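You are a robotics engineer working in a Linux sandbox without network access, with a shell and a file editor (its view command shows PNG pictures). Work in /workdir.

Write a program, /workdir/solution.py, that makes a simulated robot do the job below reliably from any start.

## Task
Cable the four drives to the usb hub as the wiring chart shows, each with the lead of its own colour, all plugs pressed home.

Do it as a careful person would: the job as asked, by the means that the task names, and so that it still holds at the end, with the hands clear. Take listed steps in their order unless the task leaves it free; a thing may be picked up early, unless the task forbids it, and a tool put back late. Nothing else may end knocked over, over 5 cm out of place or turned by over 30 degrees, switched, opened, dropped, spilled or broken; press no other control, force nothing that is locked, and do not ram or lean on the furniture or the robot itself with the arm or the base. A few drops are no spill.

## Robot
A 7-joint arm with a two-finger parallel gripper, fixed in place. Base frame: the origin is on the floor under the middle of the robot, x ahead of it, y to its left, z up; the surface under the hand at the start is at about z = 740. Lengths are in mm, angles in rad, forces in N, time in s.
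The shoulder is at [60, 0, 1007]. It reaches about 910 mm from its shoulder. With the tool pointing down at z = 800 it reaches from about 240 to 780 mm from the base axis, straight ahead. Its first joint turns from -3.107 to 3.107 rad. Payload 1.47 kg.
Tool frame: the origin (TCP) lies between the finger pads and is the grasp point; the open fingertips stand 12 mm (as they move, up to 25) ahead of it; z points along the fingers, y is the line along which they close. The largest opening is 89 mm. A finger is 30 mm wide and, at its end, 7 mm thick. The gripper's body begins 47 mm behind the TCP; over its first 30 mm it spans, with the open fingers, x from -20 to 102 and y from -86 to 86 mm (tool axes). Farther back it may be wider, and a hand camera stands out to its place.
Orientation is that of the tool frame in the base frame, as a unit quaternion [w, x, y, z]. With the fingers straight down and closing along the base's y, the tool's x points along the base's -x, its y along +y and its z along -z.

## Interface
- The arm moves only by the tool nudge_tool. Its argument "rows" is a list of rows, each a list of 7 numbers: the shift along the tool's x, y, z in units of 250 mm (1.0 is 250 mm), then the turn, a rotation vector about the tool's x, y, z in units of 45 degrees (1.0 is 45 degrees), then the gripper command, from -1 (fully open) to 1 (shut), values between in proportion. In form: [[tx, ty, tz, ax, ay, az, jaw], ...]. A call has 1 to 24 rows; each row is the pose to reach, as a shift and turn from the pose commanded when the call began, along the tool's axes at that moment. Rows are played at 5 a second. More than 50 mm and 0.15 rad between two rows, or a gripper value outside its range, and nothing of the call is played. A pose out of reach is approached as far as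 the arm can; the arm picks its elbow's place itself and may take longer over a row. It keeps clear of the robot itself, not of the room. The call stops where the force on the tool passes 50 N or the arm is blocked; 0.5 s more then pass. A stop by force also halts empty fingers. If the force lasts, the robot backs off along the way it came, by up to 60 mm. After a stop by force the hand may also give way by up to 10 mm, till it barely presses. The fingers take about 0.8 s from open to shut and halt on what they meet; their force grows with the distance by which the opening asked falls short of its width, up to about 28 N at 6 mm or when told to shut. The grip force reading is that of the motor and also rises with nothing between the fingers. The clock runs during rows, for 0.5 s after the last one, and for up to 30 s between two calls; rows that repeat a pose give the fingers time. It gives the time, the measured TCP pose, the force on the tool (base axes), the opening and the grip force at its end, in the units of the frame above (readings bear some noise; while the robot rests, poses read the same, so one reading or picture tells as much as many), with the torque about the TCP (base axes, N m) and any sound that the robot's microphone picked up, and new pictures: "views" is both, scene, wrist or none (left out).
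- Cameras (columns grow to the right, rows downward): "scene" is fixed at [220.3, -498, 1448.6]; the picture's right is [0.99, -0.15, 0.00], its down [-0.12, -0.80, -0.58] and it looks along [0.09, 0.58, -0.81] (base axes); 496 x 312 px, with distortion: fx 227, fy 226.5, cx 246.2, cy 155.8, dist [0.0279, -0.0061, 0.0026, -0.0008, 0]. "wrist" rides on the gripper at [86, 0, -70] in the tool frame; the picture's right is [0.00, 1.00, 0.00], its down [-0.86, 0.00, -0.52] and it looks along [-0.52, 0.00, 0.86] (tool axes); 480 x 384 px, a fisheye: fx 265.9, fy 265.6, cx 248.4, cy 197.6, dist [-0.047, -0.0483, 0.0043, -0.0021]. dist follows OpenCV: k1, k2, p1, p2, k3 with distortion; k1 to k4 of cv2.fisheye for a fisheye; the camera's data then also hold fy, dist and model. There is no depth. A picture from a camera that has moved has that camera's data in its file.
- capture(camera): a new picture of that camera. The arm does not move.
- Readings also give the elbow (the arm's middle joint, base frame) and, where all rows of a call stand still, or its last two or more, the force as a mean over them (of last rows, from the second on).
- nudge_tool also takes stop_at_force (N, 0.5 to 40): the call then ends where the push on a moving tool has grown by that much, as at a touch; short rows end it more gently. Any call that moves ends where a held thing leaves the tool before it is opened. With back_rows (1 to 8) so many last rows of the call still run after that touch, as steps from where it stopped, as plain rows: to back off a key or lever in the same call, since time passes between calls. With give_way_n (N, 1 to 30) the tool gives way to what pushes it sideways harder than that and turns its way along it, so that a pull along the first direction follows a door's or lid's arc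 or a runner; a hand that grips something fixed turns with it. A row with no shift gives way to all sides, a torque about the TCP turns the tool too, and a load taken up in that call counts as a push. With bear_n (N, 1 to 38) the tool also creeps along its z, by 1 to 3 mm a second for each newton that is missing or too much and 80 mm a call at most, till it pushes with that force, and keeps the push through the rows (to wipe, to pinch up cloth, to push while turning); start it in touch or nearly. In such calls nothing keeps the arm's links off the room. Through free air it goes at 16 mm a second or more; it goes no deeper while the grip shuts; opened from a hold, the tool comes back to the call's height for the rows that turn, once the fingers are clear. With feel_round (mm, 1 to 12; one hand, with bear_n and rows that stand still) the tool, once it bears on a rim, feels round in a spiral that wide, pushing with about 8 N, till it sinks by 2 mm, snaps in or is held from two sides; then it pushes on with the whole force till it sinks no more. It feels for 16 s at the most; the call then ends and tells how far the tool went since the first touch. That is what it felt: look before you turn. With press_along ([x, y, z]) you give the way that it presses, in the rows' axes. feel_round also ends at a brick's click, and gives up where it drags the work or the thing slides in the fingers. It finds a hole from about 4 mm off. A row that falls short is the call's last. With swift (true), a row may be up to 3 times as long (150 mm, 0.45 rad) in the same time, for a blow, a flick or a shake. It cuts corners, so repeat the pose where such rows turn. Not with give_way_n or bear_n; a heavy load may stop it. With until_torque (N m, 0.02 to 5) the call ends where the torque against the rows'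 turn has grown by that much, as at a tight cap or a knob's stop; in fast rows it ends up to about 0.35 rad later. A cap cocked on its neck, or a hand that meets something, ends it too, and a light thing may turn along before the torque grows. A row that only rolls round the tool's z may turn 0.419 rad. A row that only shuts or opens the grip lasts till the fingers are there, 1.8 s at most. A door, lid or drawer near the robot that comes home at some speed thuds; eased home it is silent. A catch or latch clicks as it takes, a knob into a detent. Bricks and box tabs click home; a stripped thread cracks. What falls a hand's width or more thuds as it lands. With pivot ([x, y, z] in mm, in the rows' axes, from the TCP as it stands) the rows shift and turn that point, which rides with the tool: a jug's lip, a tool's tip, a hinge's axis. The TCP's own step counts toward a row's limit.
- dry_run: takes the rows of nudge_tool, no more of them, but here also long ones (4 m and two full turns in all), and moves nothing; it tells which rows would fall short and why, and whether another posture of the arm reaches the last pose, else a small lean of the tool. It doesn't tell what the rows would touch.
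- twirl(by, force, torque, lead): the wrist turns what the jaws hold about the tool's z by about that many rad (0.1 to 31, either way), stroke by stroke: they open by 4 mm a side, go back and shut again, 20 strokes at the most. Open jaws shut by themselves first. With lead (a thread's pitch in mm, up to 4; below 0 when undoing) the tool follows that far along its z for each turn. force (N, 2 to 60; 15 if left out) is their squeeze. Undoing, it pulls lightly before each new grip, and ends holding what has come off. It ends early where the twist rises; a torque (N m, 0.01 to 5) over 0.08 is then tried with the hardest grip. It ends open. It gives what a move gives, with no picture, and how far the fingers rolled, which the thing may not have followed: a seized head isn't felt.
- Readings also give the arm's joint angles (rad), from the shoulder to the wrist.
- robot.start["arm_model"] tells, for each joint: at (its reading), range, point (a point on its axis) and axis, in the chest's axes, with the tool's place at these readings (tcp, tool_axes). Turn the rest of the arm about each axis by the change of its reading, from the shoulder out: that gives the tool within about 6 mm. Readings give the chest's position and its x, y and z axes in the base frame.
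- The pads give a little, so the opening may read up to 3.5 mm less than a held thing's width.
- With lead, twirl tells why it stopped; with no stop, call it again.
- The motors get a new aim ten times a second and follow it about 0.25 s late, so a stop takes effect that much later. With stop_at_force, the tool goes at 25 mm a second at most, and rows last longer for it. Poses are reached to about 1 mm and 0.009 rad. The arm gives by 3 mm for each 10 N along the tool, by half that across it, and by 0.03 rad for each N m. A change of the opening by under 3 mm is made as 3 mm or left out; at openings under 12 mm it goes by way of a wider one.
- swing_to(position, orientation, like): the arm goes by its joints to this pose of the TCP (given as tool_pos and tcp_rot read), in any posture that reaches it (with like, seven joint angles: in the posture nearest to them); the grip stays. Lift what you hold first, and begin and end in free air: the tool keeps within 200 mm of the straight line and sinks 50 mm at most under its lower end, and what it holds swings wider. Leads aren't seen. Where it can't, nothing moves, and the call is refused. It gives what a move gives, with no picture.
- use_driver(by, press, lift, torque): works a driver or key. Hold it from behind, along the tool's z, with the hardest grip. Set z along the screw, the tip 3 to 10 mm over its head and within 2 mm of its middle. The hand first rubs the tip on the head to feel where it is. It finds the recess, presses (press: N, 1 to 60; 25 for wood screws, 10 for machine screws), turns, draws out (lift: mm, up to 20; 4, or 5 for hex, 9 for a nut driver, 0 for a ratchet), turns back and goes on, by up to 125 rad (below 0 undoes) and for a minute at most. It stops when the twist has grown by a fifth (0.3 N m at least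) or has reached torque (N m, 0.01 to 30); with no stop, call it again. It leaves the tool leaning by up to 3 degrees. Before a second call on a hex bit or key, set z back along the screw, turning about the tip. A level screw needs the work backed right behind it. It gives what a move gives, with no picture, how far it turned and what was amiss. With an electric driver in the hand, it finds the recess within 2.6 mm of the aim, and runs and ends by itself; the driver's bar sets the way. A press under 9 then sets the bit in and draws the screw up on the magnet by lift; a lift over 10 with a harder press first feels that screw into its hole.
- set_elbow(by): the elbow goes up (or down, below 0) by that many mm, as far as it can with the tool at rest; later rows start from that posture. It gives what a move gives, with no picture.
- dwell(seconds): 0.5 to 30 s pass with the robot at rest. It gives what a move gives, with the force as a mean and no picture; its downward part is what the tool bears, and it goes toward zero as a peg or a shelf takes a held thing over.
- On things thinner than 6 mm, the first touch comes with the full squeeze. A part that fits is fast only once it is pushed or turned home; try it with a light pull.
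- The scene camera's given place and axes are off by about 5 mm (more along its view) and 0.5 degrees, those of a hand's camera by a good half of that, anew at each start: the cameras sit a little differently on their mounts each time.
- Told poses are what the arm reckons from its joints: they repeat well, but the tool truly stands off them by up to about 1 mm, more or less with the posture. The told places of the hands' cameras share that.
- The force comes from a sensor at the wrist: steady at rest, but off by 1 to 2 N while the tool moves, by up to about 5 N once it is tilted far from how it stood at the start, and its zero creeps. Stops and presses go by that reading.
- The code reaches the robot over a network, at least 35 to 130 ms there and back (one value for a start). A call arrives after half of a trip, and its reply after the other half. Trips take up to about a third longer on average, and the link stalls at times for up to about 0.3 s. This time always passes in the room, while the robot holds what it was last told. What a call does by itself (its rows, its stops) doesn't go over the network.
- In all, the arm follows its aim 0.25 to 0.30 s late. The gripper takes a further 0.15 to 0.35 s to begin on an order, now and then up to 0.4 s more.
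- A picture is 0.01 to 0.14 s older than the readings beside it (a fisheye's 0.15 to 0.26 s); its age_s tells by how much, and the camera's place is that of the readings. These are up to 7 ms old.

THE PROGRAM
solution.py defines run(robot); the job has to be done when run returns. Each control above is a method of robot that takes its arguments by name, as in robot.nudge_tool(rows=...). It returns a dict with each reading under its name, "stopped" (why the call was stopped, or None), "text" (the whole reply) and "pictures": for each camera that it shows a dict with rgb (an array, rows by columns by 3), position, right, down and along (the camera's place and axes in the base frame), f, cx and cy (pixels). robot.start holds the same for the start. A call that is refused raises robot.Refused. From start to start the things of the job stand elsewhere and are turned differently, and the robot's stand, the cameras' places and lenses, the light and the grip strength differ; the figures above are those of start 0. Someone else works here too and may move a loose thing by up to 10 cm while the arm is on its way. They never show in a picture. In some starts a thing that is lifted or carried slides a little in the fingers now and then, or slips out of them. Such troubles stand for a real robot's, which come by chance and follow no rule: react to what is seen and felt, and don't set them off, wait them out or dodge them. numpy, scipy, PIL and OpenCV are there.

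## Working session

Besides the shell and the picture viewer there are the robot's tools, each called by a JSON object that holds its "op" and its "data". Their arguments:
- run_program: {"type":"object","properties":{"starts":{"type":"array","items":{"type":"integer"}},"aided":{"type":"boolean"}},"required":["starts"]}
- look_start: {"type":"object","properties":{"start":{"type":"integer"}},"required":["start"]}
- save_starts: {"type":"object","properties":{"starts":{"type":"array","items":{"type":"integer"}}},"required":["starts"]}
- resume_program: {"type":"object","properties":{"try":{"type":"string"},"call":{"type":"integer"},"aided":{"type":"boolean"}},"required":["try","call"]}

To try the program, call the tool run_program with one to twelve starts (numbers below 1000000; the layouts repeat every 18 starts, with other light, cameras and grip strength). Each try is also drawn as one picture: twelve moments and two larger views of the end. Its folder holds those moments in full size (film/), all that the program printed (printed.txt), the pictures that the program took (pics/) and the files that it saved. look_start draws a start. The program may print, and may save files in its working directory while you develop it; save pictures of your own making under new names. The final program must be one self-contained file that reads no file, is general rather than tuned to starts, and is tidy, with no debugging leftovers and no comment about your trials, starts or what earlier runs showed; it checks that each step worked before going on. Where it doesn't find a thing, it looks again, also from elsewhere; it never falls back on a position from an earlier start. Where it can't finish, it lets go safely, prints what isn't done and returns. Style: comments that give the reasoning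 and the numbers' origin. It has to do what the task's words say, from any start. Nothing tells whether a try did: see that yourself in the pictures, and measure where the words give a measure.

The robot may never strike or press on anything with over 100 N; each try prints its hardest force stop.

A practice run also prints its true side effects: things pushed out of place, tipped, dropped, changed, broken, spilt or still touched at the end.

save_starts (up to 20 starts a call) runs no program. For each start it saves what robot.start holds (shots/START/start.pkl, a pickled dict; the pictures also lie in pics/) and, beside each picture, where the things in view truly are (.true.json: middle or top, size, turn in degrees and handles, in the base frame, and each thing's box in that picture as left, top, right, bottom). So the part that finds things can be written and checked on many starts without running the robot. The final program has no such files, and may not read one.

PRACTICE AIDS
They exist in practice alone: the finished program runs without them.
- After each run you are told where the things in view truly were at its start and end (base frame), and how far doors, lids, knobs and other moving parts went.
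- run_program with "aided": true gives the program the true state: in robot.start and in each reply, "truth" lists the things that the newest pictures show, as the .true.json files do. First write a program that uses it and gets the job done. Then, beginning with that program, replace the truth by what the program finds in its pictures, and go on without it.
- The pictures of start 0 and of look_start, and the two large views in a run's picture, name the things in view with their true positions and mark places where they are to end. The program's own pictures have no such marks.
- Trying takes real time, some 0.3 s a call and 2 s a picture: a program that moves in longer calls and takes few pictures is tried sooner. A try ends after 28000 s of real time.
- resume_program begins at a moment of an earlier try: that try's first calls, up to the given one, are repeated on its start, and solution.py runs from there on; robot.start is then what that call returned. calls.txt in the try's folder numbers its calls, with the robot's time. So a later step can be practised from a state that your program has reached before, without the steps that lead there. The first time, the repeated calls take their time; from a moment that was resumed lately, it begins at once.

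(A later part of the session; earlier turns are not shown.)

```bash
cd /workdir && cat src/c_bench.py
```

```text
# ---------------------------------------------------------------- what is on the table

def calibrate(views, rows):
    """Fit the camera's mount and the two rows of ports to views from several sides. Gives these
    and the median miss in pixels."""
    sightings = [(view, name, np.array(sight_marks(view, row, PORTS, 12))) for view in views for name, row in rows.items()]
    sightings = [(view, name, seen[:, 0], view.project(seen[:, 1])) for view, name, seen in sightings if len(seen)]
    if len(sightings) < 6:
        raise Trouble("too few ports were seen to calibrate the camera")

    def rows_of(x):
        return {name: Pose.flat(row.p + [*x[6 + 3 * k:8 + 3 * k], 0], heading_of(row.x) + x[8 + 3 * k] / 100)
                for k, (name, row) in enumerate(rows.items())}

    def misses(x):
        now = rows_of(x)
        for view in views:
            view.remount(x[:6])
        gaps = [view.project(now[name].at(places)) - pixels for view, name, places, pixels in sightings]
        return np.r_[np.concatenate(gaps).ravel(), x[:6] / [10, 10, 10, 20, 20, 20]]    # told: a few mm, mrad

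    fit = least_squares(misses, np.zeros(12), loss="soft_l1", f_scale=0.5)
    return fit.x[:6], rows_of(fit.x), float(np.median(np.abs(misses(fit.x)[:-6])))


def blobs(view, colour, radius):
    """Rays to the middles of the colour's patches that a disc of `radius` pixels fits in."""
    mask = view.paint[..., colour] > 0.5
    if view.alike is not None:
        mask &= ~view.alike[..., colour]
    core = cv2.distanceTransform(mask.astype(np.uint8), cv2.DIST_L2, 5) >= radius
    _, _, _, middles = cv2.connectedComponentsWithStats(cv2.dilate(core.astype(np.uint8), np.ones((3, 3))))
    return view.rays(middles[1:])


def crossings(views, colour, radius, miss):
    """Places where rays to the colour's patches in two views pass within `miss` of each other."""
    found = []
    for (a, rays_a), (b, rays_b) in itertools.combinations([(v.pose.p, blobs(v, colour, radius(v))) for v in views], 2):
        for u, v in itertools.product(rays_a, rays_b):
            s, t = np.linalg.lstsq(np.column_stack([u, -v]), b - a, rcond=None)[0]
            apart = np.linalg.norm(a + s * u - b - t * v)
            if apart < miss and min(s, t) > 60:
                found.append((apart, (a + s * u + b + t * v) / 2))
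    return [place for _, place in sorted(found, key=lambda f: f[0])]


def read_chart(views, bank):
    """The chart's box, and for each colour the index of its hub port. Each colour's line runs from
    a square (the drive) down to a tab, which stands over the number of its port."""
    tabs, squares = [], []
    for colour in range(4):
        marks = [p for p in crossings(views, colour, lambda view: 3.3, 4)
                 if bank.local(p)[1] > 140 and abs(bank.local(p)[0]) < 280 and bank.local(p)[2] > -55]
        if len(marks) < 2:
            raise Trouble(f"the chart's {COLOURS[colour]} line was not seen")
        tabs.append(min(marks, key=lambda p: p[2]))
        squares.append(max(marks, key=lambda p: p[2]))
    tabs, squares = np.array(tabs), np.array(squares)
    across = np.linalg.svd((tabs - tabs.mean(axis=0)) * [1, 1, 0])[2][0]
    across *= np.sign(across @ bank.x)
    normal = unit(np.cross(across, np.median(squares, axis=0) - np.median(tabs, axis=0)))
    sheet = Pose(tabs.mean(axis=0), np.column_stack([across, np.cross(normal, across), normal]))
    digits = [digit_picture(d, 36, 2.0, 20, 24) for d in (1, 2, 3, 4)]      # 36 mm high, 31 under the tabs
    likeness = np.array([[max(cv2.matchTemplate(view.flatten(view.grey, Pose(tab - 31 * sheet.y, sheet.R), 30, 34, 2.0),
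                                                digit, cv2.TM_CCOEFF_NORMED).max() for view in views)
                          for digit in digits] for tab in tabs])
    ports = max(itertools.permutations(range(4)), key=lambda order: likeness[range(4), order].sum())
    if likeness[range(4), ports].min() < 0.4 or np.ptp(tabs[:, 2]) > 25:
        raise Trouble("the chart's numbers could not be read")
    DBG('chart', likeness.round(2).tolist(), sheet.p, sheet.y)
    return Box((-240, -85, -10), (180, 245, 0), sheet), list(ports)         # the board, from the tabs' middle


def outline_distance(view, plug, pixels):
    """How far (in pixels) each pixel lies outside the outline of the plug's coloured parts: its
    body, and its neck, which tapers into the first, still straight piece of cable."""
    spots = view.project(plug.at(np.vstack([PLUG_BODY.corners(), PLUG_TAIL + [NECK, 0, 0], PLUG_TAIL - [NECK, 0, 0]])))
    hull = spots[cv2.convexHull(spots[:8].astype(np.float32), returnPoints=False)[:, 0]]
    outward = unit(np.roll(hull, -1, axis=0) - hull)[:, ::-1] * [1, -1]
    to_body = (outward @ pixels.T - (outward * hull).sum(axis=1, keepdims=True)).max(axis=0)
    a, along = spots[8], spots[9] - spots[8]
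    share = np.clip((pixels - a) @ along / (along @ along + 1e-9), 0, 1)
    radius = np.interp(share, [0, 0.6], [3.2, CABLE_RADIUS]) / view.pixel_size(plug.at(PLUG_TAIL))
    return np.minimum(to_body, np.hypot(*(pixels - a - np.outer(share, along)).T) - radius)


@dataclasses.dataclass(order=True)
class Match:
    """A plug's pose, with its mean overlap in the views that show it. The greater is the better."""
    overlap: float
    views: int
    plug: Pose = dataclasses.field(compare=False)


class PlugFit:
    """Matches a plug's outline to the paint round one place in several views."""

    def __init__(self, views, colour, place):
        self.windows = []
        for view in views:
            size = view.pixel_size(place)
            offsets = ticks(30 / size, max(1, int(1.2 / size)))
            pixels = np.rint(view.project(place)) + np.stack(np.meshgrid(offsets, offsets), axis=-1).reshape(-1, 2)
            pixels = pixels[((pixels >= 0) & (pixels < view.grey.shape[::-1])).all(axis=1)]
            column, row = pixels.astype(int).T
            paint = view.paint[row, column, colour]
            covered = (paint < 0.5) & np.delete(view.cable[row, column], colour, axis=1).any(axis=1)
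            telling = ((view.depth[row, column] > np.linalg.norm(place - view.pose.p))
                       & ~view.alike[row, column, colour] & ~covered)
            if telling.sum() > 0.15 * len(offsets) ** 2:
                self.windows.append((view, pixels[telling], paint[telling]))

    def _outside(self, plug, bloat):
        return [outline_distance(view, plug, pixels) - bloat for view, pixels, _ in self.windows]

    @staticmethod
    def _drawn(outside):
        return np.clip(0.5 - outside / 2.5, 0, 1)

    def overlaps(self, plug, bloat=0.0):
        """Shared area over joint area, for each view that has either. Paint that lies over 5 mm
        off is taken for the lead's own cable."""
        shares = []
        for outside, (view, _, paint) in zip(self._outside(plug, bloat), self.windows):
            drawn, paint = self._drawn(outside), paint * (outside < 5 / view.pixel_size(plug.p))
            joint = np.maximum(drawn, paint).sum()
            if joint > 60:
                shares.append(np.minimum(drawn, paint).sum() / joint)
        return shares or [0.0]

    def shows(self, plug):
        """Whether a view has a free sight of most of the plug's body."""
        axis = plug.at([(-x, 0, PLUG_THICK / 2) for x in np.linspace(SHELL, SHELL + BODY, 8)])
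        return any(view.lookup(axis)[2].mean() > 0.7 for view, _, _ in self.windows)

    def score(self, plug):
        return np.mean(self.overlaps(plug))

    def nearest(self, plug):
        """The pose, or one shifted and turned on the level where the plug has plainly moved."""
        if self.score(plug) > 0.6:
            return plug
        middle, turned = plug.at(PLUG_MIDDLE), [turn(UP * angle) @ plug.R for angle in ticks(0.6, 0.3)]
        return max((Pose(middle + [x, y, 0] - R @ PLUG_MIDDLE, R) for x in ticks(15, 5) for y in ticks(15, 5) for R in turned),
                   key=self.score)

    def refine(self, plug, shifts, turns, ground=None):
        """The best Match from shifting along and turning about the given base directions, with the
        plug resting on the height `ground` if that is given. The last unknown is the blur's
        bloating of the paint."""
        middle = plug.at(PLUG_MIDDLE)
        shifts, turns = np.reshape(shifts, (-1, 3)), np.reshape(turns, (-1, 3))

        def moved(x):
            R = turn(x[len(shifts):-1] @ turns / 15) @ plug.R
            return Pose(middle + x[:len(shifts)] @ shifts - R @ PLUG_MIDDLE, R)

        def misses(x):
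            gaps = [self._drawn(outside) - paint for outside, (_, _, paint) in zip(self._outside(moved(x), x[-1]), self.windows)]
            floating = 0 if ground is None else lowest(moved(x)) - ground
            return np.concatenate([*gaps, 0.1 * x[:-1], [1.5 * x[-1], 6 * floating]])

        x = least_squares(misses, np.zeros(len(shifts) + len(turns) + 1), max_nfev=15, ftol=2e-3, x_scale=3.0).x
        overlaps = self.overlaps(moved(x), np.clip(x[-1], -1.5, 1.5))
        return Match(np.mean(overlaps), len(overlaps), moved(x))


def tail_to_cable(views, colour, plug):
    """The plug, turned round if the cable leaves at its other end."""
    def cable_behind(pose):
        points = pose.at([(-x, 0, 0) for x in np.arange(PLUG_LENGTH - 4, PLUG_LENGTH + 14, 2)])
        sights = [view.lookup(points) for view in views]
        return (sum((view.cable[row, column, colour] & seen).sum() for view, (row, column, seen) in zip(views, sights))
                / (1 + sum(seen.sum() for _, _, seen in sights)))

    return max(plug, Pose(plug.at(2 * PLUG_MIDDLE), plug.R * [-1, -1, 1]), key=cable_behind)


def lowest(plug):
    return plug.at(PLUG_CORNERS)[:, 2].min()


def plug_at(middle, heading, dip=0.0, roll=0.0):
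    R = Rotation.from_euler("ZYX", [heading, dip, roll]).as_matrix()
    return Pose(middle - R @ PLUG_MIDDLE, R)


def standing(port, way=1):
    """A plug with its tip on a port's mouth; `way` (1 or -1) says which way round."""
    return Pose(port.p, np.column_stack([-UP, way * port.y, way * port.x]))


class Bench:
    """What is known of the table and the things on it."""

    def __init__(self, rows):
        self.rows = rows                            # "hub", "bank": the pose of its row of ports
        self.table = rows["hub"].p[2] - HUB_SIZE[2]
        self.port_of = {}                           # "hub", "bank": for each colour its port's index
        self.prints = {}                            # "hub", "bank": its marks other than the ports
        self.chart = None
        self.seated = set()                         # (colour, row name)
        self.cables = [np.zeros((0, 3)) for _ in COLOURS]
        self.plugs = [[] for _ in COLOURS]          # the loose ones

    @property
    def site(self):
        """Axes on the table under the hub's ports: x to the right, y away from the robot."""
        hub, bank = self.rows["hub"], self.rows["bank"]
        return Pose.flat([*hub.p[:2], self.table], heading_of(hub.x + bank.x))

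    def port(self, colour, name):
        return port_pose(self.rows[name], self.port_of[name][colour])

    def open_ports(self, colour):
        return [name for name in self.rows if (colour, name) not in self.seated]

    def fixed_end(self, colour):
        """The lead's plug that is home, if it has one."""
        return next((standing(self.port(c, name)).shifted(-UP * SHELL) for c, name in self.seated if c == colour), None)

    def other_cables(self, colour):
        return np.vstack(self.cables[:colour] + self.cables[colour + 1:])

    def drive(self, index):
        w, d, h = DRIVE_SIZE
        return Box((-w / 2, BANK_MIDDLE - d / 2, -h), (w / 2, BANK_MIDDLE + d / 2, 0), port_pose(self.rows["bank"], index))

    def housings(self):
        (w, d, h), (rack_w, rack_d, rack_h) = HUB_SIZE, RACK_SIZE
        return [Box((-w / 2, HUB_MIDDLE - d / 2, -h), (w / 2, HUB_MIDDLE + d / 2, 0), self.rows["hub"]),
                Box((-rack_w / 2, BANK_MIDDLE - rack_d / 2, -DRIVE_SIZE[2]),
                    (rack_w / 2, BANK_MIDDLE + rack_d / 2, rack_h - DRIVE_SIZE[2]), self.rows["bank"])]

    def solids(self):
        half = np.array([PLUG_THICK, PLUG_WIDTH]) / 2
        plugs = [Box((*-half, 0), (*half, BODY + NECK), self.port(*seat)) for seat in self.seated]
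        return self.housings() + [self.drive(i) for i in range(4)] + plugs + ([self.chart] if self.chart else [])

    def room(self, points):
        """Distance from each point to the nearest solid thing (the table aside), or to the ends of
        the stretch of table that the outlooks cover."""
        return np.min([490 - np.abs(self.site.local(points)[..., 0])] + [box.distance(points) for box in self.solids()], axis=0)

    def ground(self, point):
        """Height of the surface under a point."""
        tops = [box.pose.p[2] for box in [self.housings()[0]] + [self.drive(i) for i in range(4)]
                if box.distance(np.array([*point[:2], box.pose.p[2] - 5])) < 0]
        return max([self.table] + tops)

    def read_drives(self, view):
        """Which drive has which colour."""
        shares = np.array([view.flatten(view.paint, self.drive(i).pose.shifted(self.rows["bank"].y * 20), 6, 10, 1.0)
                           .mean(axis=(0, 1)) for i in range(4)])
        self.port_of["bank"] = shares.argmax(axis=0).tolist()
        if sorted(self.port_of["bank"]) != [0, 1, 2, 3]:
            raise Trouble("the drives' colours could not be told apart")

    def shade(self, view, tool, gap):
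        """Note in the view how far each pixel sees (depth), and where a drive or the chart has the
        colour of a lead (alike)."""
        height, width = view.grey.shape
        grid = np.stack(np.meshgrid(np.arange(0.5, width, 2), np.arange(0.5, height, 2)), axis=-1)
        rays = view.rays(grid.reshape(-1, 2))

        def reach(boxes, grown):
            ranges = np.min([box.range_from(view.pose.p, rays, grown) for box in boxes], axis=0)
            return np.minimum(ranges, 1e4).astype(np.float32)

        def whole(values):
            return cv2.resize(values.reshape(grid.shape[:2]), (width, height), interpolation=cv2.INTER_NEAREST)

        hand = [Box((-20, -60, -100), (20, 60, -47), tool)]
        for side, (thick, end) in itertools.product((-1, 1), ((7.5, FINGER_TIP), (12, 4), (22, -16), (45, -28))):
            inner, outer = sorted((side * gap / 2, side * (gap / 2 + thick)))
            hand.append(Box((-FINGER_HALF, inner, -50), (FINGER_HALF, outer, end), tool))
        drives = [reach([self.drive(i)], 2.5) for i in self.port_of["bank"]]
        chart = reach([self.chart], 0)
        depth = np.min([reach(hand, 1) - 8, reach(self.housings(), 1), chart, *drives], axis=0) + 8
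        view.depth = whole(depth * (rays @ view.pose.z > np.cos(0.98)))
        view.alike = np.stack([whole(np.minimum(drive, chart)) < 1e3 for drive in drives], axis=-1)

    def note_prints(self, views):
        self.prints = {name: [print_mark(views, row, x, *PRINT[name]) for x in PORT_X] for name, row in self.rows.items()}

    def update(self, views, popped):
        """Note where everything is now. `popped` says that a plug was heard to leave a port."""
        for name in self.rows:
            self.follow_row(views, name)
        self.seated = {seat for seat in self.seated if self.shown_empty(views, *seat) < (2 if popped else 3)}
        self.cables = [self.trace_cable(views, colour) for colour in range(4)]
        self.plugs = [self.find_plugs(views, colour) for colour in range(4)]

    def shown_empty(self, views, colour, name):
        """How many of the views show that no plug is in a port: on the hub there is no paint where it
        would stand; on a drive, which has the same paint, the bare mouth is seen."""
        def paint(view, pose):
            return view.flatten(view.paint, pose, 1, 2, 1.0).max(axis=2)

        port = self.port(colour, name)
        if name == "hub":
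            body = port.shifted(UP * 0.75 * BODY)
            return sum(view.lookup(body.p)[2] and paint(view, body).max() < 0.3 for view in views)
        return sum(port_map(view, port, 2).max() > 0.55 and paint(view, port).min() < 0.6 for view in views)

    def follow_row(self, views, name):
        """Find a row again by its marks, searching widely if it has been moved."""
        marks = self.prints[name] + [PORTS[i] for c, i in enumerate(self.port_of[name]) if (c, name) not in self.seated]

        def fitted(row):
            """The count of sightings that agree, and the pose that they agree on."""
            def moved(x):
                return Pose.flat(row.p + [x[0], x[1], 0], heading_of(row.x) + x[2] / 100)

            def misses(x):
                return np.r_[np.ravel(moved(x).at(seen[:, 0]) - seen[:, 1]), 0.1 * x]

            seen = np.reshape([entry for view in views for entry in sight_marks(view, row, marks, 10)], (-1, 2, 3))
            best = moved(least_squares(misses, np.zeros(3), loss="soft_l1", f_scale=0.5).x)
            return np.sum(np.linalg.norm(best.at(seen[:, 0]) - seen[:, 1], axis=1) < 1.5), best

        count, row = fitted(self.rows[name])
        if count < 2 * len(views):
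            finder = find_hub if name == "hub" else find_bank
            for view in views:
                _, found = finder(view, self.rows[name], 130, range(-30, 31, 3))
                count, row = max((count, row), fitted(find_marks(view, found, marks, 15, range(-6, 7))[1]), key=lambda f: f[0])
            DBG('  searched', name, self.rows[name].local(row.p), count)
        DBG2('  row', name, count)
        if count >= 4:
            self.rows[name] = row

    def trace_cable(self, views, colour):
        """Points of a lead. Each of its pixels is tried at all heights; a height holds where no
        other view sees bare ground there and at least one sees the lead too."""
        heights = self.table + np.arange(CABLE_RADIUS, 250, 2.5)
        masks = [view.cable[..., colour] & ~view.alike[..., colour] & (view.depth > 140) for view in views]
        anything = [cv2.dilate(view.cable.any(axis=2).astype(np.uint8), np.ones((3, 3))) > 0 for view in views]
        found = [np.zeros((0, 3))]
        for view, mask in zip(views, masks):
            inward = cv2.distanceTransform(mask.astype(np.uint8), cv2.DIST_L2, 3)
            spine = np.argwhere((inward > 1.2) & (inward >= cv2.dilate(inward, np.ones((3, 3)))))
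            rays = view.rays(spine[::1 + len(spine) // 400, ::-1])
            rays = rays[rays[:, 2] < -0.3]
            ranges = (heights - view.pose.p[2]) / rays[:, 2:]
            points = view.pose.p + rays[:, None] * ranges[..., None]
            votes = np.where(ranges > 60, 0, -9)
            for other, own, any_colour in zip(views, masks, anything):
                if other is not view:
                    row, column, seen = other.lookup(points)
                    votes += seen * (own[row, column] - 9 * ~any_colour[row, column])
            best = (votes == votes.max(axis=1, keepdims=True)) & (votes > 0)
            first, last = best.argmax(axis=1), len(heights) - 1 - best[:, ::-1].argmax(axis=1)
            lying = best[:, 0] | best[:, 1]
            sure = best.any(axis=1) & (lying | (last - first <= 8))
            found.append(points[np.arange(len(rays)), np.where(lying, 0, (first + last) // 2)][sure])
        points = np.vstack(found)
        return points[cKDTree(points).query_ball_point(points, 6.0, return_length=True) >= 6]    # no stray specks

    def resting(self, plug):
        return lowest(plug) < self.ground(plug.p) + 1

    def settle(self, fit, plug):
        """Refine a plug's pose. The pictures' depth is unsure and they hardly show a roll, so the
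        plug is taken as resting squarely on the ground, and further as lying flat, unless that fits
        them clearly worse."""
        free = fit.refine(plug, np.eye(3), np.eye(3))
        ground = self.ground(free.plug.p)
        if lowest(free.plug) > ground + 12:
            return free
        middle, heading, dip = free.plug.at(PLUG_MIDDLE), heading_of(free.plug.x), np.arcsin(-free.plug.x[2])
        simple = max(fit.refine(plug_at(middle, heading, dip, roll), np.eye(3), [UP, level(heading + np.pi / 2)], ground)
                     for roll in (0, np.pi / 2))
        if simple.plug.x[2] > -0.15:
            flat = fit.refine(plug_at([*middle[:2], ground + PLUG_THICK / 2], heading), np.eye(3)[:2], UP)
            simple = flat if flat.overlap > simple.overlap - 0.05 else simple
        return simple if simple.overlap > free.overlap - 0.07 or lowest(free.plug) < ground - 1 else free

    def pin_down(self, fit, plug, rolls=(0, -0.6, 0.6, np.pi / 2)):
        """Refine a plug's whole pose, from views good enough for that."""
        match = max(fit.refine(plug @ Pose(np.zeros(3), turn([roll, 0, 0])), np.eye(3), np.eye(3)) for roll in rolls)
        ground = self.ground(match.plug.p)
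        return fit.refine(match.plug, np.eye(3), np.eye(3), ground) if lowest(match.plug) < ground + 3 else match

    def find_plugs(self, views, colour):
        """The loose plugs of one colour that the views show, the surest first."""
        def radius(view):                           # wider than the cable, thinner than a plug
            return 3.0 * view.focal[0] / (1.15 * (view.pose.p[2] - self.table))

        places = crossings(views, colour, radius, 7)
        for view in views:
            places += [view.pose.p + ray * (self.table + 5 - view.pose.p[2]) / ray[2]
                       for ray in blobs(view, colour, radius(view)) if ray[2] < -0.3]
        taken = [self.port(c, name).p + UP * z for c, name in self.seated if c == colour for z in (10, 28)]
        tried, found = list(taken), []
        for place in places:
            x, y, z = self.site.local(place)
            if abs(x) > 420 or not -250 < y < 420 or z < -60 or any(np.linalg.norm(place - p) < 14 for p in tried):
                continue
            fit = PlugFit(views, colour, place)
            starts = [max((plug_at(place, heading, dip, roll) for heading in np.radians(range(0, 360, 30))), key=fit.score)
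                      for dip, roll in ((0, 0), (0, 1.5), (0.6, 0), (1.2, 0))]
            if max(map(fit.score, starts)) < 0.4:
                continue
            match = max(fit.refine(start, np.eye(3), np.eye(3)) for start in (starts[0], max(starts[1:], key=fit.score)))
            if match.overlap > 0.5:
                match = self.settle(fit, tail_to_cable(views, colour, match.plug))
            tried.append(place)
            fresh = all(np.linalg.norm(match.plug.at(PLUG_MIDDLE) - p) > 14 for p in taken)
            if fresh and match.views >= (2 if self.resting(match.plug) else 3) and match.overlap > 0.64:
                found.append((match.overlap + 0.05 * match.views, match.plug))
                taken.append(match.plug.at(PLUG_MIDDLE))
            DBG2('  plug?', COLOURS[colour], self.site.local(place), round(match.overlap, 2), match.views)
        return [plug for _, plug in sorted(found, key=lambda f: -f[0])]
```

```bash
cd /workdir && cat src/b_view.py; cat dev/build.sh dev/sum.sh dev/show.sh; ls dev; ls -d */ | head -30
```

```text
# ---------------------------------------------------------------- pictures

class View:
    """One picture with its camera. `mount` corrects the told camera: a shift (mm) and a turn
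    (mrad) in its own axes."""

    def __init__(self, picture, mount=np.zeros(6)):
        self.rgb = np.asarray(picture["rgb"])
        self.told = Pose(picture["position"], np.column_stack([picture[k] for k in ("right", "down", "along")]))
        self.focal = np.array([picture["f"], picture.get("fy", picture["f"])])
        self.centre = np.array([picture["cx"], picture["cy"]])
        self.dist = np.array(picture.get("dist", np.zeros(5)), float)
        self.fisheye = picture.get("model") == "fisheye"
        self.grey = self.rgb.astype(np.float32) @ np.float32([0.30, 0.59, 0.11])
        self.white = self.rgb.min(axis=2).astype(np.float32)
        self.paint, self.cable = colour_maps(self.rgb)
        self.depth = self.alike = None              # see Bench.shade
        self.remount(mount)

    def remount(self, mount):
        self.pose = self.told @ Pose(mount[:3], turn(mount[3:] / 1000))

    def _radius(self, angle):
        return angle * np.polyval([*self.dist[3::-1], 1.0], angle * angle)

    def project(self, points):
        """Pixels of points; those outside the lens's field land far outside the picture."""
        x, y, z = np.moveaxis(self.pose.local(points), -1, 0)
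        side = np.hypot(x, y) + 1e-9
        angle = np.arctan2(side, z)
        if self.fisheye:
            gain = self._radius(angle) / side
            u, v = x * gain, y * gain
        else:
            k1, k2, p1, p2, k3 = self.dist
            x, y = x / np.maximum(z, 1), y / np.maximum(z, 1)
            r2 = x * x + y * y
            gain = 1 + r2 * (k1 + r2 * (k2 + r2 * k3))
            u = x * gain + 2 * p1 * x * y + p2 * (r2 + 2 * x * x)
            v = y * gain + 2 * p2 * x * y + p1 * (r2 + 2 * y * y)
        pixels = np.stack([u, v], axis=-1) * self.focal + self.centre
        return np.where((angle < 1.05)[..., None], pixels, -1000.0)    # the fisheye's rim

    def rays(self, pixels):
        """Directions of the hand camera's pixels."""
        flat = (np.asarray(pixels, float) - self.centre) / self.focal
        angles = np.linspace(0, 1.25, 500)
        angle = np.interp(np.linalg.norm(flat, axis=-1), self._radius(angles), angles)[..., None]
        return np.concatenate([unit(flat) * np.sin(angle), np.cos(angle)], axis=-1) @ self.pose.R.T

    def lookup(self, points):
        """Row and column of each point, and whether the camera has a free sight of it."""
        pixels = np.rint(self.project(points)).astype(int)
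        inside = np.clip(pixels, 0, np.array(self.grey.shape[::-1]) - 1)
        row, column = inside[..., 1], inside[..., 0]
        nearer = np.linalg.norm(points - self.pose.p, axis=-1) < self.depth[row, column]
        return row, column, nearer & (pixels == inside).all(axis=-1)

    def pixel_size(self, point):
        return np.linalg.norm(point - self.pose.p) / self.focal[0]

    def flatten(self, image, plane, half_x, half_y, step):
        """`image` as it lies on the x-y plane of `plane`: columns along x, rows along y."""
        x, y = np.meshgrid(ticks(half_x, step), ticks(half_y, step))
        pixels = self.project(plane.at(np.stack([x, y, 0 * x], axis=-1))).astype(np.float32)
        return cv2.remap(image, pixels[..., 0], pixels[..., 1], cv2.INTER_LINEAR)


def ticks(half, step):
    n = int(round(half / step))
    return np.arange(-n, n + 1) * step


def colour_maps(rgb):
    """Two maps for each of COLOURS: how surely a pixel has that paint (0 to 1), and whether it may
    be cable. Both go by ratios of channels, which do not change in shade."""
    darkest = rgb[::3, ::3].min(axis=2)
    haze = np.percentile(darkest[darkest > 3], 2)   # stray light, which the black fingers show
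    image = np.maximum(rgb.astype(np.float32) - 0.6 * haze, 0) + 4     # 4 keeps the grain of black things colourless
    lit = image[::3, ::3][image[::3, ::3].min(axis=2) > 70]
    if len(lit):                                    # most of the room is grey: take out the cast
        image /= np.median(lit / lit.mean(axis=1, keepdims=True), axis=0) ** 0.7
    image = cv2.GaussianBlur(image, (0, 0), 0.5)
    glare = np.clip(image.max(axis=2) - 135, 0, 0.6 * image.min(axis=2))       # white light off a glossy face
    r, g, b = np.moveaxis(np.log(image - glare[..., None]), -1, 0)
    # Each bound lies midway between the plugs and the likest other thing (mat, card, floor).
    margins = (np.minimum(r - g - 0.55, r - b - 0.45),
               np.minimum(np.minimum(r, g) - b - 0.60, 2 * (0.45 - np.abs(r - g - 0.1))),
               np.minimum(1.5 * (g - (r + b) / 2 - 0.3), 2 * np.minimum(g - r - 0.15, g - b - 0.05)),
               np.minimum(b - r - 0.75, 2 * (b - g - 0.15)))
    paint = np.clip(0.5 + np.stack(margins, axis=-1) / 0.5, 0, 1).astype(np.float32)
    # A cable is so thin that blur pales it: it counts where it is more tinted than its surroundings.
    tint = (r - (g + b) / 2) + 0.866j * (g - b)
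    around = [cv2.medianBlur(np.uint8(np.clip(128 + 100 * part, 0, 255)), 21) / 100 - 1.28
              for part in (tint.real, tint.imag)]
    extra = tint - around[0] - 1j * around[1]
    cable = []
    for hue in np.radians([0, 50, 140, 215]):
        own, added = tint * np.exp(-1j * hue), extra * np.exp(-1j * hue)
        cable.append((own.real > 0.15) & (added.real > 0.22) & (np.abs(np.angle(added)) < 0.43))
    return paint, (np.stack(cable, axis=-1) & (rgb.max(axis=2) > 35)[..., None]) | (paint > 0.5)


def peak(score, step):
    """The best value of a map and its place from the map's middle, between the samples."""
    row, column = np.unravel_index(np.argmax(score), score.shape)
    place = []
    for line, i in ((score[row], column), (score[:, column], row)):
        between = 0.0
        if 0 < i < len(line) - 1:
            between = 0.5 * (line[i - 1] - line[i + 1]) / (line[i - 1] - 2 * line[i] + line[i + 1] - 1e-9)
        place.append((i + between - (len(line) - 1) / 2) * step)
    return float(score[row, column]), np.array([*place, 0.0])


def best_turn(guess, degrees, score_map, step):
    """Search a pattern on the level plane `guess`, turned by each of `degrees`: (score, pose)."""
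    found = []
    for angle in degrees:
        plane = Pose(guess.p, turn(UP * np.radians(angle)) @ guess.R)
        score, place = peak(score_map(plane), step)
        found.append((score, Pose(plane.at(place), plane.R)))
    return max(found, key=lambda f: f[0])


def find_bank(view, guess, reach, degrees):
    """Four bars side by side, one of each colour. The pose is that of their row of ports."""
    step = 3.0

    def score_map(plane):
        bars = cv2.blur(view.flatten(view.paint, plane, reach + 80, reach + 60, step),
                        (int(DRIVE_SIZE[0] / step), int(DRIVE_SIZE[1] / step)))
        slots = np.max([np.roll(bars, -int(x / step), axis=1) for x in PORT_X], axis=0)
        return slots.prod(axis=2) ** 0.25

    score, middle = best_turn(guess.shifted(guess.y * BANK_MIDDLE), degrees, score_map, step)
    return score, middle.shifted(-middle.y * BANK_MIDDLE)


def digit_picture(digit, height, step, half_x, half_y):
    """A white digit on black, laid out as View.flatten gives it."""
    fine = 4
    size = (len(ticks(half_x, step)), len(ticks(half_y, step)))
    sheet = np.zeros((300, 300), np.uint8)
    cv2.putText(sheet, str(digit), (60, 240), cv2.FONT_HERSHEY_SIMPLEX, 8, 255, 32)
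    x, y, w, h = cv2.boundingRect(sheet)
    scale = fine * height / step / h
    warp = [[scale, 0, fine * size[0] / 2 - scale * (x + w / 2)], [0, -scale, fine * size[1] / 2 + scale * (y + h / 2)]]
    large = cv2.warpAffine(sheet, np.array(warp), (fine * size[0], fine * size[1]))
    return cv2.GaussianBlur(cv2.resize(large, size, interpolation=cv2.INTER_AREA).astype(np.float32), (0, 0), 1.0)


def find_hub(view, guess, reach, degrees):
    """The numbers 1 to 4 in a row. The pose is that of the row of ports, x from 1 to 4."""
    digits = [digit_picture(d, DIGIT_HEIGHT, 1.0, 12, 11) for d in (1, 2, 3, 4)]

    def score_map(plane):
        flat = cv2.GaussianBlur(view.flatten(view.white, plane, reach + PORT_X[-1] + 12, reach + 11, 1.0), (0, 0), 0.7)
        parts = [flat[:, first:first + 2 * reach + 25] for first in (PORT_X - PORT_X[0]).astype(int)]
        return np.mean([cv2.matchTemplate(part, digit, cv2.TM_CCOEFF_NORMED) for part, digit in zip(parts, digits)], axis=0)

    score, middle = best_turn(guess.shifted(guess.y * DIGIT_Y), degrees, score_map, 1.0)
    return score, middle.shifted(-middle.y * DIGIT_Y)


def port_map(view, plane, reach):
    """How well a port explains the picture round each place within `reach` (0 to 1). A port is a
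    13 x 5.5 mm slot in a thin rim; either may glint or be dark, so both brightnesses are free."""
    half_x, half_y = 6.0, 10.0
    x, y = np.meshgrid(ticks(half_x, FINE), ticks(half_y, FINE))
    blur = 1.3 * view.pixel_size(plane.p)

    def patch(a, b):
        return (erf((a - x) / blur) + erf((a + x) / blur)) * (erf((b - y) / blur) + erf((b + y) / blur))

    shapes = np.stack([1 + 0 * x, x, y, patch(2.75, 6.5), patch(3.5, 7.25)], axis=-1)
    basis = np.linalg.qr(shapes.reshape(-1, 5))[0].T.reshape(5, *x.shape).astype(np.float32)
    flat = view.flatten(view.grey, plane, half_x + reach, half_y + reach, FINE)
    flat -= flat.mean()
    parts = [cv2.matchTemplate(flat, b, cv2.TM_CCORR) ** 2 for b in basis]
    whole = cv2.matchTemplate(flat * flat, np.ones_like(basis[0]), cv2.TM_CCORR) - sum(parts[:3])
    return (parts[3] + parts[4]) / (np.maximum(whole, 0) + 2.0 * x.size)     # the sum is for the grain


def port_pose(row, index):
    return row.shifted(row.x * PORT_X[index])


# Something flat by which a row is found: its place in the row's axes, and a function like port_map.
Mark = collections.namedtuple("Mark", "place score_map")
PORTS = [Mark(np.array([x, 0, 0]), port_map) for x in PORT_X]


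def print_mark(views, row, x, y, half_x, half_y):
    """A piece of print as the views show it. It can still be seen when plugs fill the ports."""
    patch = np.median([view.flatten(view.white, Pose(row.at([x, y, 0]), row.R), half_x, half_y, FINE) for view in views], axis=0)

    def score_map(view, plane, reach):
        flat = view.flatten(view.white, plane, half_x + reach, half_y + reach, FINE)
        return np.maximum(cv2.matchTemplate(flat, patch, cv2.TM_CCOEFF_NORMED), 0) ** 2

    return Mark(np.array([x, y, 0]), score_map)


def find_marks(view, guess, marks, reach, degrees):
    """The pose of a row from its marks."""
    return best_turn(guess, degrees, lambda plane: np.mean(
        [mark.score_map(view, Pose(plane.at(mark.place), plane.R), reach) for mark in marks], axis=0), FINE)


def sight_marks(view, row, marks, reach):
    """(place in the row, place seen) for those marks that the view shows clearly within `reach`."""
    _, row = find_marks(view, row, marks, reach, [0])
    seen = []
    for mark in marks:
        score, off = peak(mark.score_map(view, Pose(row.at(mark.place), row.R), 2.5), FINE)
        if score > 0.55 and np.abs(off).max() < 2.3:        # other things score under 0.4
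            seen.append((mark.place, row.at(mark.place + off)))
    return seen


#!/bin/bash
# dev/build.sh [extra.py]: dev build with logging;  dev/build.sh final: clean build
cd /workdir
if [ "$1" = final ]; then cat src/*.py | grep -v 'DBG' > solution.py; else cat src/*.py $1 dev/devtail.py > solution.py; fi
python3 -m py_compile solution.py && wc -l solution.py
#!/bin/bash
# one line per step
G="DO|TROUBLE|Error|searched|REFUSED|SURVEY|withdrawn|peck|FETCH" W=200 /workdir/dev/show.sh "$@" | python3 -c "
import sys,re
n=0;old=set()
for l in sys.stdin:
    l=l.strip()
    if 'peck' in l: n+=1; continue
    if n: print(f' p{n}',end=''); n=0
    if l.startswith('=='): print('\n'+l,end=''); old=set()
    elif 'SURVEY' in l:
        s=set(re.findall(r\"'(\w\w)'\",l)); print(''.join(' +'+x for x in s-old)+''.join(' LOST-'+x for x in old-s),end=''); old=s
    elif ' DO ' in l: w=l.split(); print('\n'+w[0],w[2][0]+w[3][0],w[4],w[5] if w[5]!='direct' else '',w[-1],end='')
    else: print(' |',re.sub(r'TROUBLE |the | as on a plug|stopped in row.*|where it had been','',l)[:90],end='')
print()"
#!/bin/bash
# show.sh RUN [from] [to] : condensed log
for f in /workdir/runs/$1*/dbg.txt; do echo "== $(basename $(dirname $f))"; awk -v a=${2:-0} -v b=${3:-99999} '{n=substr($1,2)+0} (n>=a && n<=b) || $1 !~ /^\[/' $f | grep -vE "^\[[0-9]+\]     [rgyb] | route |chart " | grep -E "${G:-.}" | sed -E 's/ +/ /g; s/\[ /[/g' | cut -c1-${W:-150}; done
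base0.py
build.sh
crop.py
devtail.py
e1.py
e2.py
e3.py
e4.py
e5.py
e6.py
e7.py
e8.py
e9.py
ed.py
ev.py
fake.py
forces.py
ih.py
ih_data.py
lib.py
mos.py
pics.py
pk.py
porterr.py
push.py
resume.py
rt.py
rt2.py
s1.py
seatz.py
show.sh
sum.sh
sv.py
t1.py
t10.py
t11.py
t12.py
t13.py
t14.py
t2.py
t3.py
t4.py
t5.py
t6.py
t7.py
t8.py
t9.py
t_dip.py
t_hub.py
t_roll.py
x.py
x1.py
__pycache__/
dev/
pics/
runs/
shots/
src/
src_v1/
start0/
v/
```

```bash
cd /workdir && dev/sum.sh 026 | cut -c1-260; cat dev/devtail.py | head -150
```

```text
== 026_start0
[65] yb N58/4a0  1 p1 +yb
[143] yh N38/20a0  -1 p1 +yh
[193] bh N58/4a0  -1 p1 +bh
[270] bb N52/4a0  1 p1 +bb
[323] rS B0/4a0  0
[363] rh N58/4a0  -1 | [408] a pose was not reached
[432] rh N58/8a0  -1 p1 +rh
[502] rS B15/4b0  0 | [507] red plug was not  seen
[536] rb B40/7a3  1 p1 +rb
[598] gS B0/4b0  0
[642] gh N58/4a0  -1 p1 +gh | [714] inspect a pose is out of reach
[717] gb N38/20a1  -1 | [737] fingers are 3 mm apart, not 6 mm | [760] inspect a pose is out of reach
[762] gb N45/21a1  -1 | [781] fingers are 3 mm apart, not 6 mm | [802] inspect a pose is out of reach
[805] gb N38/20a0  1 | [827] fingers are 3 mm apart, not 6 mm
[861] gS B-20/4b0  0 | [865] green plug was not  seen
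[897] gb B40/7a3  1 | [917] fingers are 16 mm apart, not 9 mm | [940] searched hub [0.1 0.4 0. ] 11 | [943] inspect a pose is out of reach
[943] gb N45/21a0  1 p1 +gb
== 026_start5
[65] bh N58/4a0  -1 p1 +bh
[142] bb N22/15a0  1 p1 +bb
[197] yb N45/4a0  1 p1 +yb
[283] yh N0/4b0  -1 p8 | [427] yellow plug did not go home
[462] yh N60/24a3  -1 p1 +yh
[515] rS B-20/4a0  0
[568] rh N58/4a0  -1 p1 +rh
[645] rb N45/21a2  1 p8 | [776] red plug did not go home
[807] rS B0/7a3  0
[860] rS B15/7a3  0
[914] rS B0/7a3  0
[966] rF - fetch 0 | [966] FETCH red 1.7 [199.8 27. 25.5] [236. -1. 102.]
[1005] rF - fetch 0 | [1005] FETCH red 2.6 [187.7 -34.7 26.4] [236. -1. 102.]
[1044] rb N60/24a2  1 p1 +rb
[1097] gS B0/4a0  0
[1141] gh N58/4a0  -1 p1 +gh
[1242] gb B50/7a3  1 p1 | [1280] withdrawn: held down [0.2 -0.4 -2.7] [22.5 124.1 218.3] | [1283] withdrawn: held down [0. 0.3 -2.1] [25.2 91.8 196.1] +gb


# ---- dev only
import pickle, time, traceback
np.set_printoptions(precision=1, suppress=True, linewidth=200, legacy='1.25') if np.__version__[0]=='2' else np.set_printoptions(precision=1, suppress=True, linewidth=200)
LOG = []; STATES = []; TRUTH = []
def DBG(*a): print(f'[{SPY.n}]', *a, file=OUT, flush=True)
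def DBG2(*a): pass
def DBG_SHOT(): SPY.capture(camera='wrist')
def DBG_PLUG(plug, c, back=1):
    T = [t for n, r in LOG[-back:] for t in r.get('truth') or [] if t['name'] == COLOURS[c] + ' usb plug']; m = plug.at([-22, 0, 0])
    s = f"dip{np.degrees(np.arcsin(-plug.x[2])):.0f} roll{np.degrees(np.arcsin(plug.y[2])):.0f}"
    if not T: return s
    t = min(T, key=lambda t: np.linalg.norm(t['centre'] - m))
    return f"err{(m - t['centre']) @ plug.R} tdip{90 - t['tilt']} " + s
def DBG_HELD(near, c):
    T = [t for t in SPY.capture(camera='wrist').get('truth') or [] if t['name'] == COLOURS[c] + ' usb plug']
    if not T: return ''
    t = min(T, key=lambda t: np.linalg.norm(t['centre'] - near.p)); return f"true{near.local(t['centre']) + [22,0,0]} tilt{t['tilt']} yaw{(t['yaw']-np.degrees(heading_of(near.y))+90)%180-90:.0f}"
def DBG_SURVEY(job, views):
    b = job.bench; STATES.append((SPY.n, len(LOG), job.mount, {k: (r.p, r.R) for k, r in b.rows.items()}, (b.chart.pose.p, b.chart.pose.R), set(b.seated), b.port_of))
    DBG('SURVEY t', SPY.last['clock'], 'hub', b.rows['hub'].at([0, HUB_MIDDLE, 0]), round(np.degrees(heading_of(b.rows['hub'].x)), 1), 'bank', b.rows['bank'].at([0, BANK_MIDDLE, 0]), sorted(COLOURS[c][0] + n[0] for c, n in b.seated))
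    for c in range(4):
        if b.plugs[c]: DBG('   ', COLOURS[c][0], ' | '.join(f"{b.site.local(p.at(PLUG_MIDDLE)).round()} h{np.degrees(heading_of(p.x @ b.site.R)):.0f} {DBG_PLUG(p, c, 6)}" for p in b.plugs[c]))
class Spy:
    def __init__(s, robot): s.r = robot; s.start = robot.start; s.Refused = robot.Refused; s.last = robot.start; s.n = 0
    def __getattr__(s, name):
        def call(**kw):
            r = getattr(s.r, name)(**kw); s.n += 1
            if 'tool_pos' in r: s.last = r
            if name == 'capture':
                LOG.append((str(s.n), dict(r, **{k: s.last[k] for k in ('tool_pos', 'tcp_rot', 'finger_gap', 'joint angles')})))
            else:
                TRACE.write(f"{s.n} {name[:5]} t={r.get('clock')} p={r.get('tool_pos')} F={r.get('force')} T={r.get('ft_torque')} gap={r.get('finger_gap')} q={np.round(r.get('joint angles',0),1).tolist()} {r.get('heard') or ''} {(r['stopped'] or '')[:70]}\n"); TRACE.flush()
            return r
        return call
_run = run
def run(robot):
    global SPY, TRACE, OUT
    pickle.dump(dict(robot.start), open('start.pkl', 'wb')); TRACE = open('trace.txt', 'w'); OUT = open('dbg.txt', 'w'); SPY = Spy(robot); t = time.time()
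    try: _run(SPY)
    except Exception: DBG(traceback.format_exc()); print('CRASH')
    finally:
        pickle.dump(LOG, open('log.pkl', 'wb')); pickle.dump(STATES, open('states.pkl', 'wb')); TRACE.close(); print('real', round(time.time() - t), 'cpu', round(time.process_time()))
def DBG_CARRY(job, step):
    if step.away is None or 'truth' not in SPY.start: return
    r = SPY.capture(camera='scene'); LOG.pop(); s = job.bench.site
    DBG('  carry', s.local(job.arm.pose.p).round(), [(s.local(t['centre']).round().tolist(), t['tilt']) for t in r.get('truth') or [] if t['name'] == COLOURS[step.colour] + ' usb plug' and np.linalg.norm(t['centre'] - job.arm.pose.p) > 80])
```

```bash
cd /workdir && ls runs | tail -30; cat dev/resume.py dev/x1.py dev/sv.py dev/fake.py dev/ed.py | head -200
```

```text
015_start8
016_start8
017_start8
018_start8
019_start0
019_start2
019_start3
019_start8
020_start0
021_start0
021_start17
021_start2
021_start3
021_start7
021_start8
022_start0
022_start1
022_start10
022_start11
022_start16
022_start4
022_start5
022_start6
022_start7
022_start9
023_start9
024_start6
025_start11
026_start0
026_start5

def restore(robot, run, call, jaw):
    import pickle
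    st = pickle.load(open(f"/workdir/shots/{int(run.split('start')[1]) % 18}/start.pkl", 'rb'))
    try: st = pickle.load(open(f'/workdir/runs/{run}/start.pkl', 'rb'))
    except Exception: pass
    robot.start = dict(robot.start); robot.start.setdefault('arm_model', st['arm_model'])
    job = Job(robot); job.arm.jaw = jaw
    SS = pickle.load(open(f'/workdir/runs/{run}/states.pkl', 'rb')); L = pickle.load(open(f'/workdir/runs/{run}/log.pkl', 'rb'))
    prints = None
    for S in (SS[0], [s for s in SS if s[0] <= call][-1]):
        job.mount = S[2]; job.set_rows({k: Pose(*v) for k, v in S[3].items()}); b = job.bench
        b.chart = Box((-240, -85, -10), (180, 245, 0), Pose(*S[4])); b.seated = S[5]; b.port_of = {'hub': [2, 0, 3, 1], 'bank': [0, 1, 2, 3]}
        views = []
        for n, r in L[S[1] - 6:S[1]]:
            w, *xyz = r['tcp_rot']; v = View(r['pictures']['wrist'], job.mount); b.shade(v, Pose(r['tool_pos'], Rotation.from_quat([*xyz, w]).as_matrix()), r['finger_gap']); views.append(v)
        if prints is None: b.note_prints(views); prints = b.prints
    b.prints = prints; b.update(views, False)
    return job
def which(robot, cases):
    import re
    for case in cases:
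        for l in open(f'/workdir/runs/{case[0]}/trace.txt'):
            if int(l.split()[0]) > case[1]: break
            p = eval(re.search(r'p=(\[.*?\])', l)[1])
        if np.linalg.norm(np.subtract(p, robot.start['tool_pos'])) < 6: return case
exec(open('/workdir/dev/resume.py').read())
def run(robot):
    r,n,c,name,h=which(robot,[('022_start9',276,1,'hub','N22/15a0'),('022_start6',302,1,'hub','N38/20a0'),('022_start5',426,0,'hub','N58/4a0'),('022_start11',390,2,'bank','N68/8a0')])
    job=restore(robot,r,n,1.0); port=job.bench.port(c,name); hold=[x for x in HOLDS if x.name==h][0]
    tool=job.arm.pose.shifted(-UP*35); twists=job.planner.twists(tool.shifted(-UP*3),port); DBG(DBG_HELD(standing(port),c))
    for along,across in PECKS[:5]:
        DBG('peck',along,across)
        ok=job.peck(hold, port, tool.turned(-port.y * along / 80, port.p).shifted(port.R @ [along, across, 0]), twists)
        DBG(DBG_HELD(standing(port),c))
        if ok: break
# sv.py cols scale RUN:call:side ... : the survey picture nearest to the given side (l, r, L, R = far, c)
exec(open('/workdir/dev/lib.py').read())
ims=[]; cache={}
for spec in sys.argv[3:]:
    run,call,sides=spec.split(':'); run=run if 'start' in run else run.replace('_','_start')
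    L=cache.setdefault(run,None) or load(run); cache[run]=L; b,mount,k=state(run,int(call))
    for s in sides:
        w=b.site.at({'l':(-220,0,300),'r':(220,0,300),'L':(-160,190,300),'R':(160,190,300),'c':(0,-20,380),'C':(0,150,380)}[s])
        n,r=min(L[k-6:k],key=lambda e:np.linalg.norm(e[1]['pictures']['wrist']['position']-w))
        im=cv2.resize(np.ascontiguousarray(r['pictures']['wrist']['rgb'][:300,20:470,::-1]),None,fx=float(sys.argv[2]),fy=float(sys.argv[2]),interpolation=cv2.INTER_CUBIC)
        cv2.putText(im,run[9:]+':'+call,(5,20),0,0.6,(0,0,255),2); ims.append(im)
mosaic(ims,int(sys.argv[1]))
# smoke test: replays a survey, then runs advance() against a kinematic dummy
exec(open('/workdir/dev/lib.py').read())
for spec in sys.argv[1:]:
    run_,call=spec.split(':'); call=int(call); L=load(run_); b,mount,k=state(run_,call); VERB=False
    V=[mkview(b,mount,r) for n,r in L[k-6:k]]; b.note_prints(V); b.update(V,False); VERB=True
    class R: start=pickle.load(open(f'runs/{run_}/start.pkl','rb'))
    j=Job(R); j.bench=b; j.planner=Planner(j.kinematics,b); t=time.time(); s=j.choose()
    print('=>',spec,COLOURS[s.colour],s.name,s.hold,round(s.cost,1),None if s.away is None else s.away@b.site.R,round(time.time()-t,1))
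    try:
        if s.plug:
            for h in [s.grasp]+j.planner.halts(s)+[s.goal]: print('   ',b.site.local(h.pose.p).round(),h.posture,round(h.cost,1))
        else: j.planner.fetching(s.colour)
    except Trouble as e: print(e)
def sub(f,*pairs):
    f='/workdir/src/'+f; s=open(f).read()
    for a,b in zip(pairs[::2],pairs[1::2]):
        assert a in s,(f,a); s=s.replace(a,b)
    open(f,'w').write(s)
def between(f,a,b,new):
    f='/workdir/src/'+f; s=open(f).read(); i=s.index(a); j=s.index(b,i) if b else len(s); open(f,'w').write(s[:i]+new+s[j:])
```

```bash
cd /workdir && ls runs/026_start0 runs/026_start0/film | head -50; cat dev/lib.py dev/pics.py | head -80
```

```text
runs/026_start0:
calls.txt
dbg.txt
film
film.png
log.pkl
pics
printed.txt
solution.py
start.pkl
states.pkl
trace.txt

runs/026_start0/film:
00_0s.png
01_64s.png
02_163s.png
03_320s.png
04_487s.png
05_628s.png
06_681s.png
07_1007s.png
08_1021s.png
09_1082s.png
10_1344s.png
11_1513s.png
import glob,pickle,time,sys
for f in sorted(glob.glob('/workdir/src/*.py')): exec(compile(open(f).read(),f,'exec'))
np.set_printoptions(precision=1,suppress=True,linewidth=200,legacy='1.25')
def load(run): return pickle.load(open(glob.glob(f'/workdir/runs/{run}/log.pkl')[0],'rb'))
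def draw_box(im,v,b,col,sc=1):
    c=b.corners()
    for i in range(8):
        for k in (1,2,4):
            if not i&k:
                p=v.project(np.linspace(c[i],c[i|k],12)); p=p[p[:,0]>-500]
                if len(p)>1: cv2.polylines(im,[(((p+.5)*sc-.5)*16).astype(np.int32)],False,col,1,cv2.LINE_AA,4)
def big(v,sc): return cv2.resize(np.ascontiguousarray(v.rgb[:,:,::-1]),None,fx=sc,fy=sc,interpolation=cv2.INTER_CUBIC)
def mosaic(ims,cols):
    h=max(i.shape[0] for i in ims); w=max(i.shape[1] for i in ims)
    out=np.zeros((h*((len(ims)+cols-1)//cols),w*cols,3),np.uint8)
    for k,i in enumerate(ims): out[k//cols*h:k//cols*h+i.shape[0],k%cols*w:k%cols*w+i.shape[1]]=i
    cv2.imwrite('/workdir/v/m.png',out)
def things(L):
    T={}
    for n,r in L:
        for t in r.get('truth',[]): T[t['name']]=t
    return T
def tpose(t): return Pose.flat([*t['centre'][:2],740],np.radians(t['yaw']))
VERB=False
def DBG(*a):
    if VERB: print(*a)
def toolpose(r): w,*xyz=r['tcp_rot']; return Pose(r['tool_pos'],Rotation.from_quat([*xyz,w]).as_matrix())
def perr(plug,truth,c):
    T=[t for t in truth if t['name']==COLOURS[c]+' usb plug']; m=plug.at([-22,0,0])
    t=min(T,key=lambda t:np.linalg.norm(t['centre']-m))
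    return f"{COLOURS[c][0]} d{m-t['centre']} yaw{(np.degrees(heading_of(plug.y))-t['yaw']+90)%180-90:.0f} dip{np.degrees(np.arcsin(-plug.x[2])):.0f}/{90-t['tilt']} roll{np.degrees(np.arcsin(plug.y[2])):.0f}"
def DBG2(*a): DBG(*a)
def state(run,call):
    S=[s for s in pickle.load(open(f'/workdir/runs/{run}/states.pkl','rb')) if s[0]<=call][-1]
    b=Bench({k:Pose(*v) for k,v in S[3].items()}); b.chart=Box((-240,-85,-10),(180,245,0),Pose(*S[4])); b.seated=set(S[5]); b.port_of={'hub':[2,0,3,1],'bank':[0,1,2,3]}
    return b,S[2][:6],S[1]
def mkview(b,mount,r):
    v=View(r['pictures']['wrist'],mount); b.shade(v,toolpose(r),r['finger_gap']); return v
# pics.py scale cols crop RUN:n,n RUN:n ...
exec(open('/workdir/dev/lib.py').read())
sc,cols=float(sys.argv[1]),int(sys.argv[2]); crop=[int(v) for v in sys.argv[3].split(',')] if sys.argv[3]!='-' else None; ims=[]
for spec in sys.argv[4:]:
    run,ns=spec.split(':'); L=load(run)
    for n in ns.split(','):
        a,b=(n.split('-')*2)[:2]
        for k,r in L:
            if int(a)<=int(k)<=int(b):
                im=np.ascontiguousarray(list(r['pictures'].values())[0]['rgb'][:,:,::-1])
                if crop: im=im[crop[1]:crop[3],crop[0]:crop[2]]
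                im=cv2.resize(im,None,fx=sc,fy=sc,interpolation=cv2.INTER_CUBIC); cv2.putText(im,run[9:]+':'+k,(5,20),0,0.6,(0,0,255),2); ims.append(im)
mosaic(ims,cols)
```

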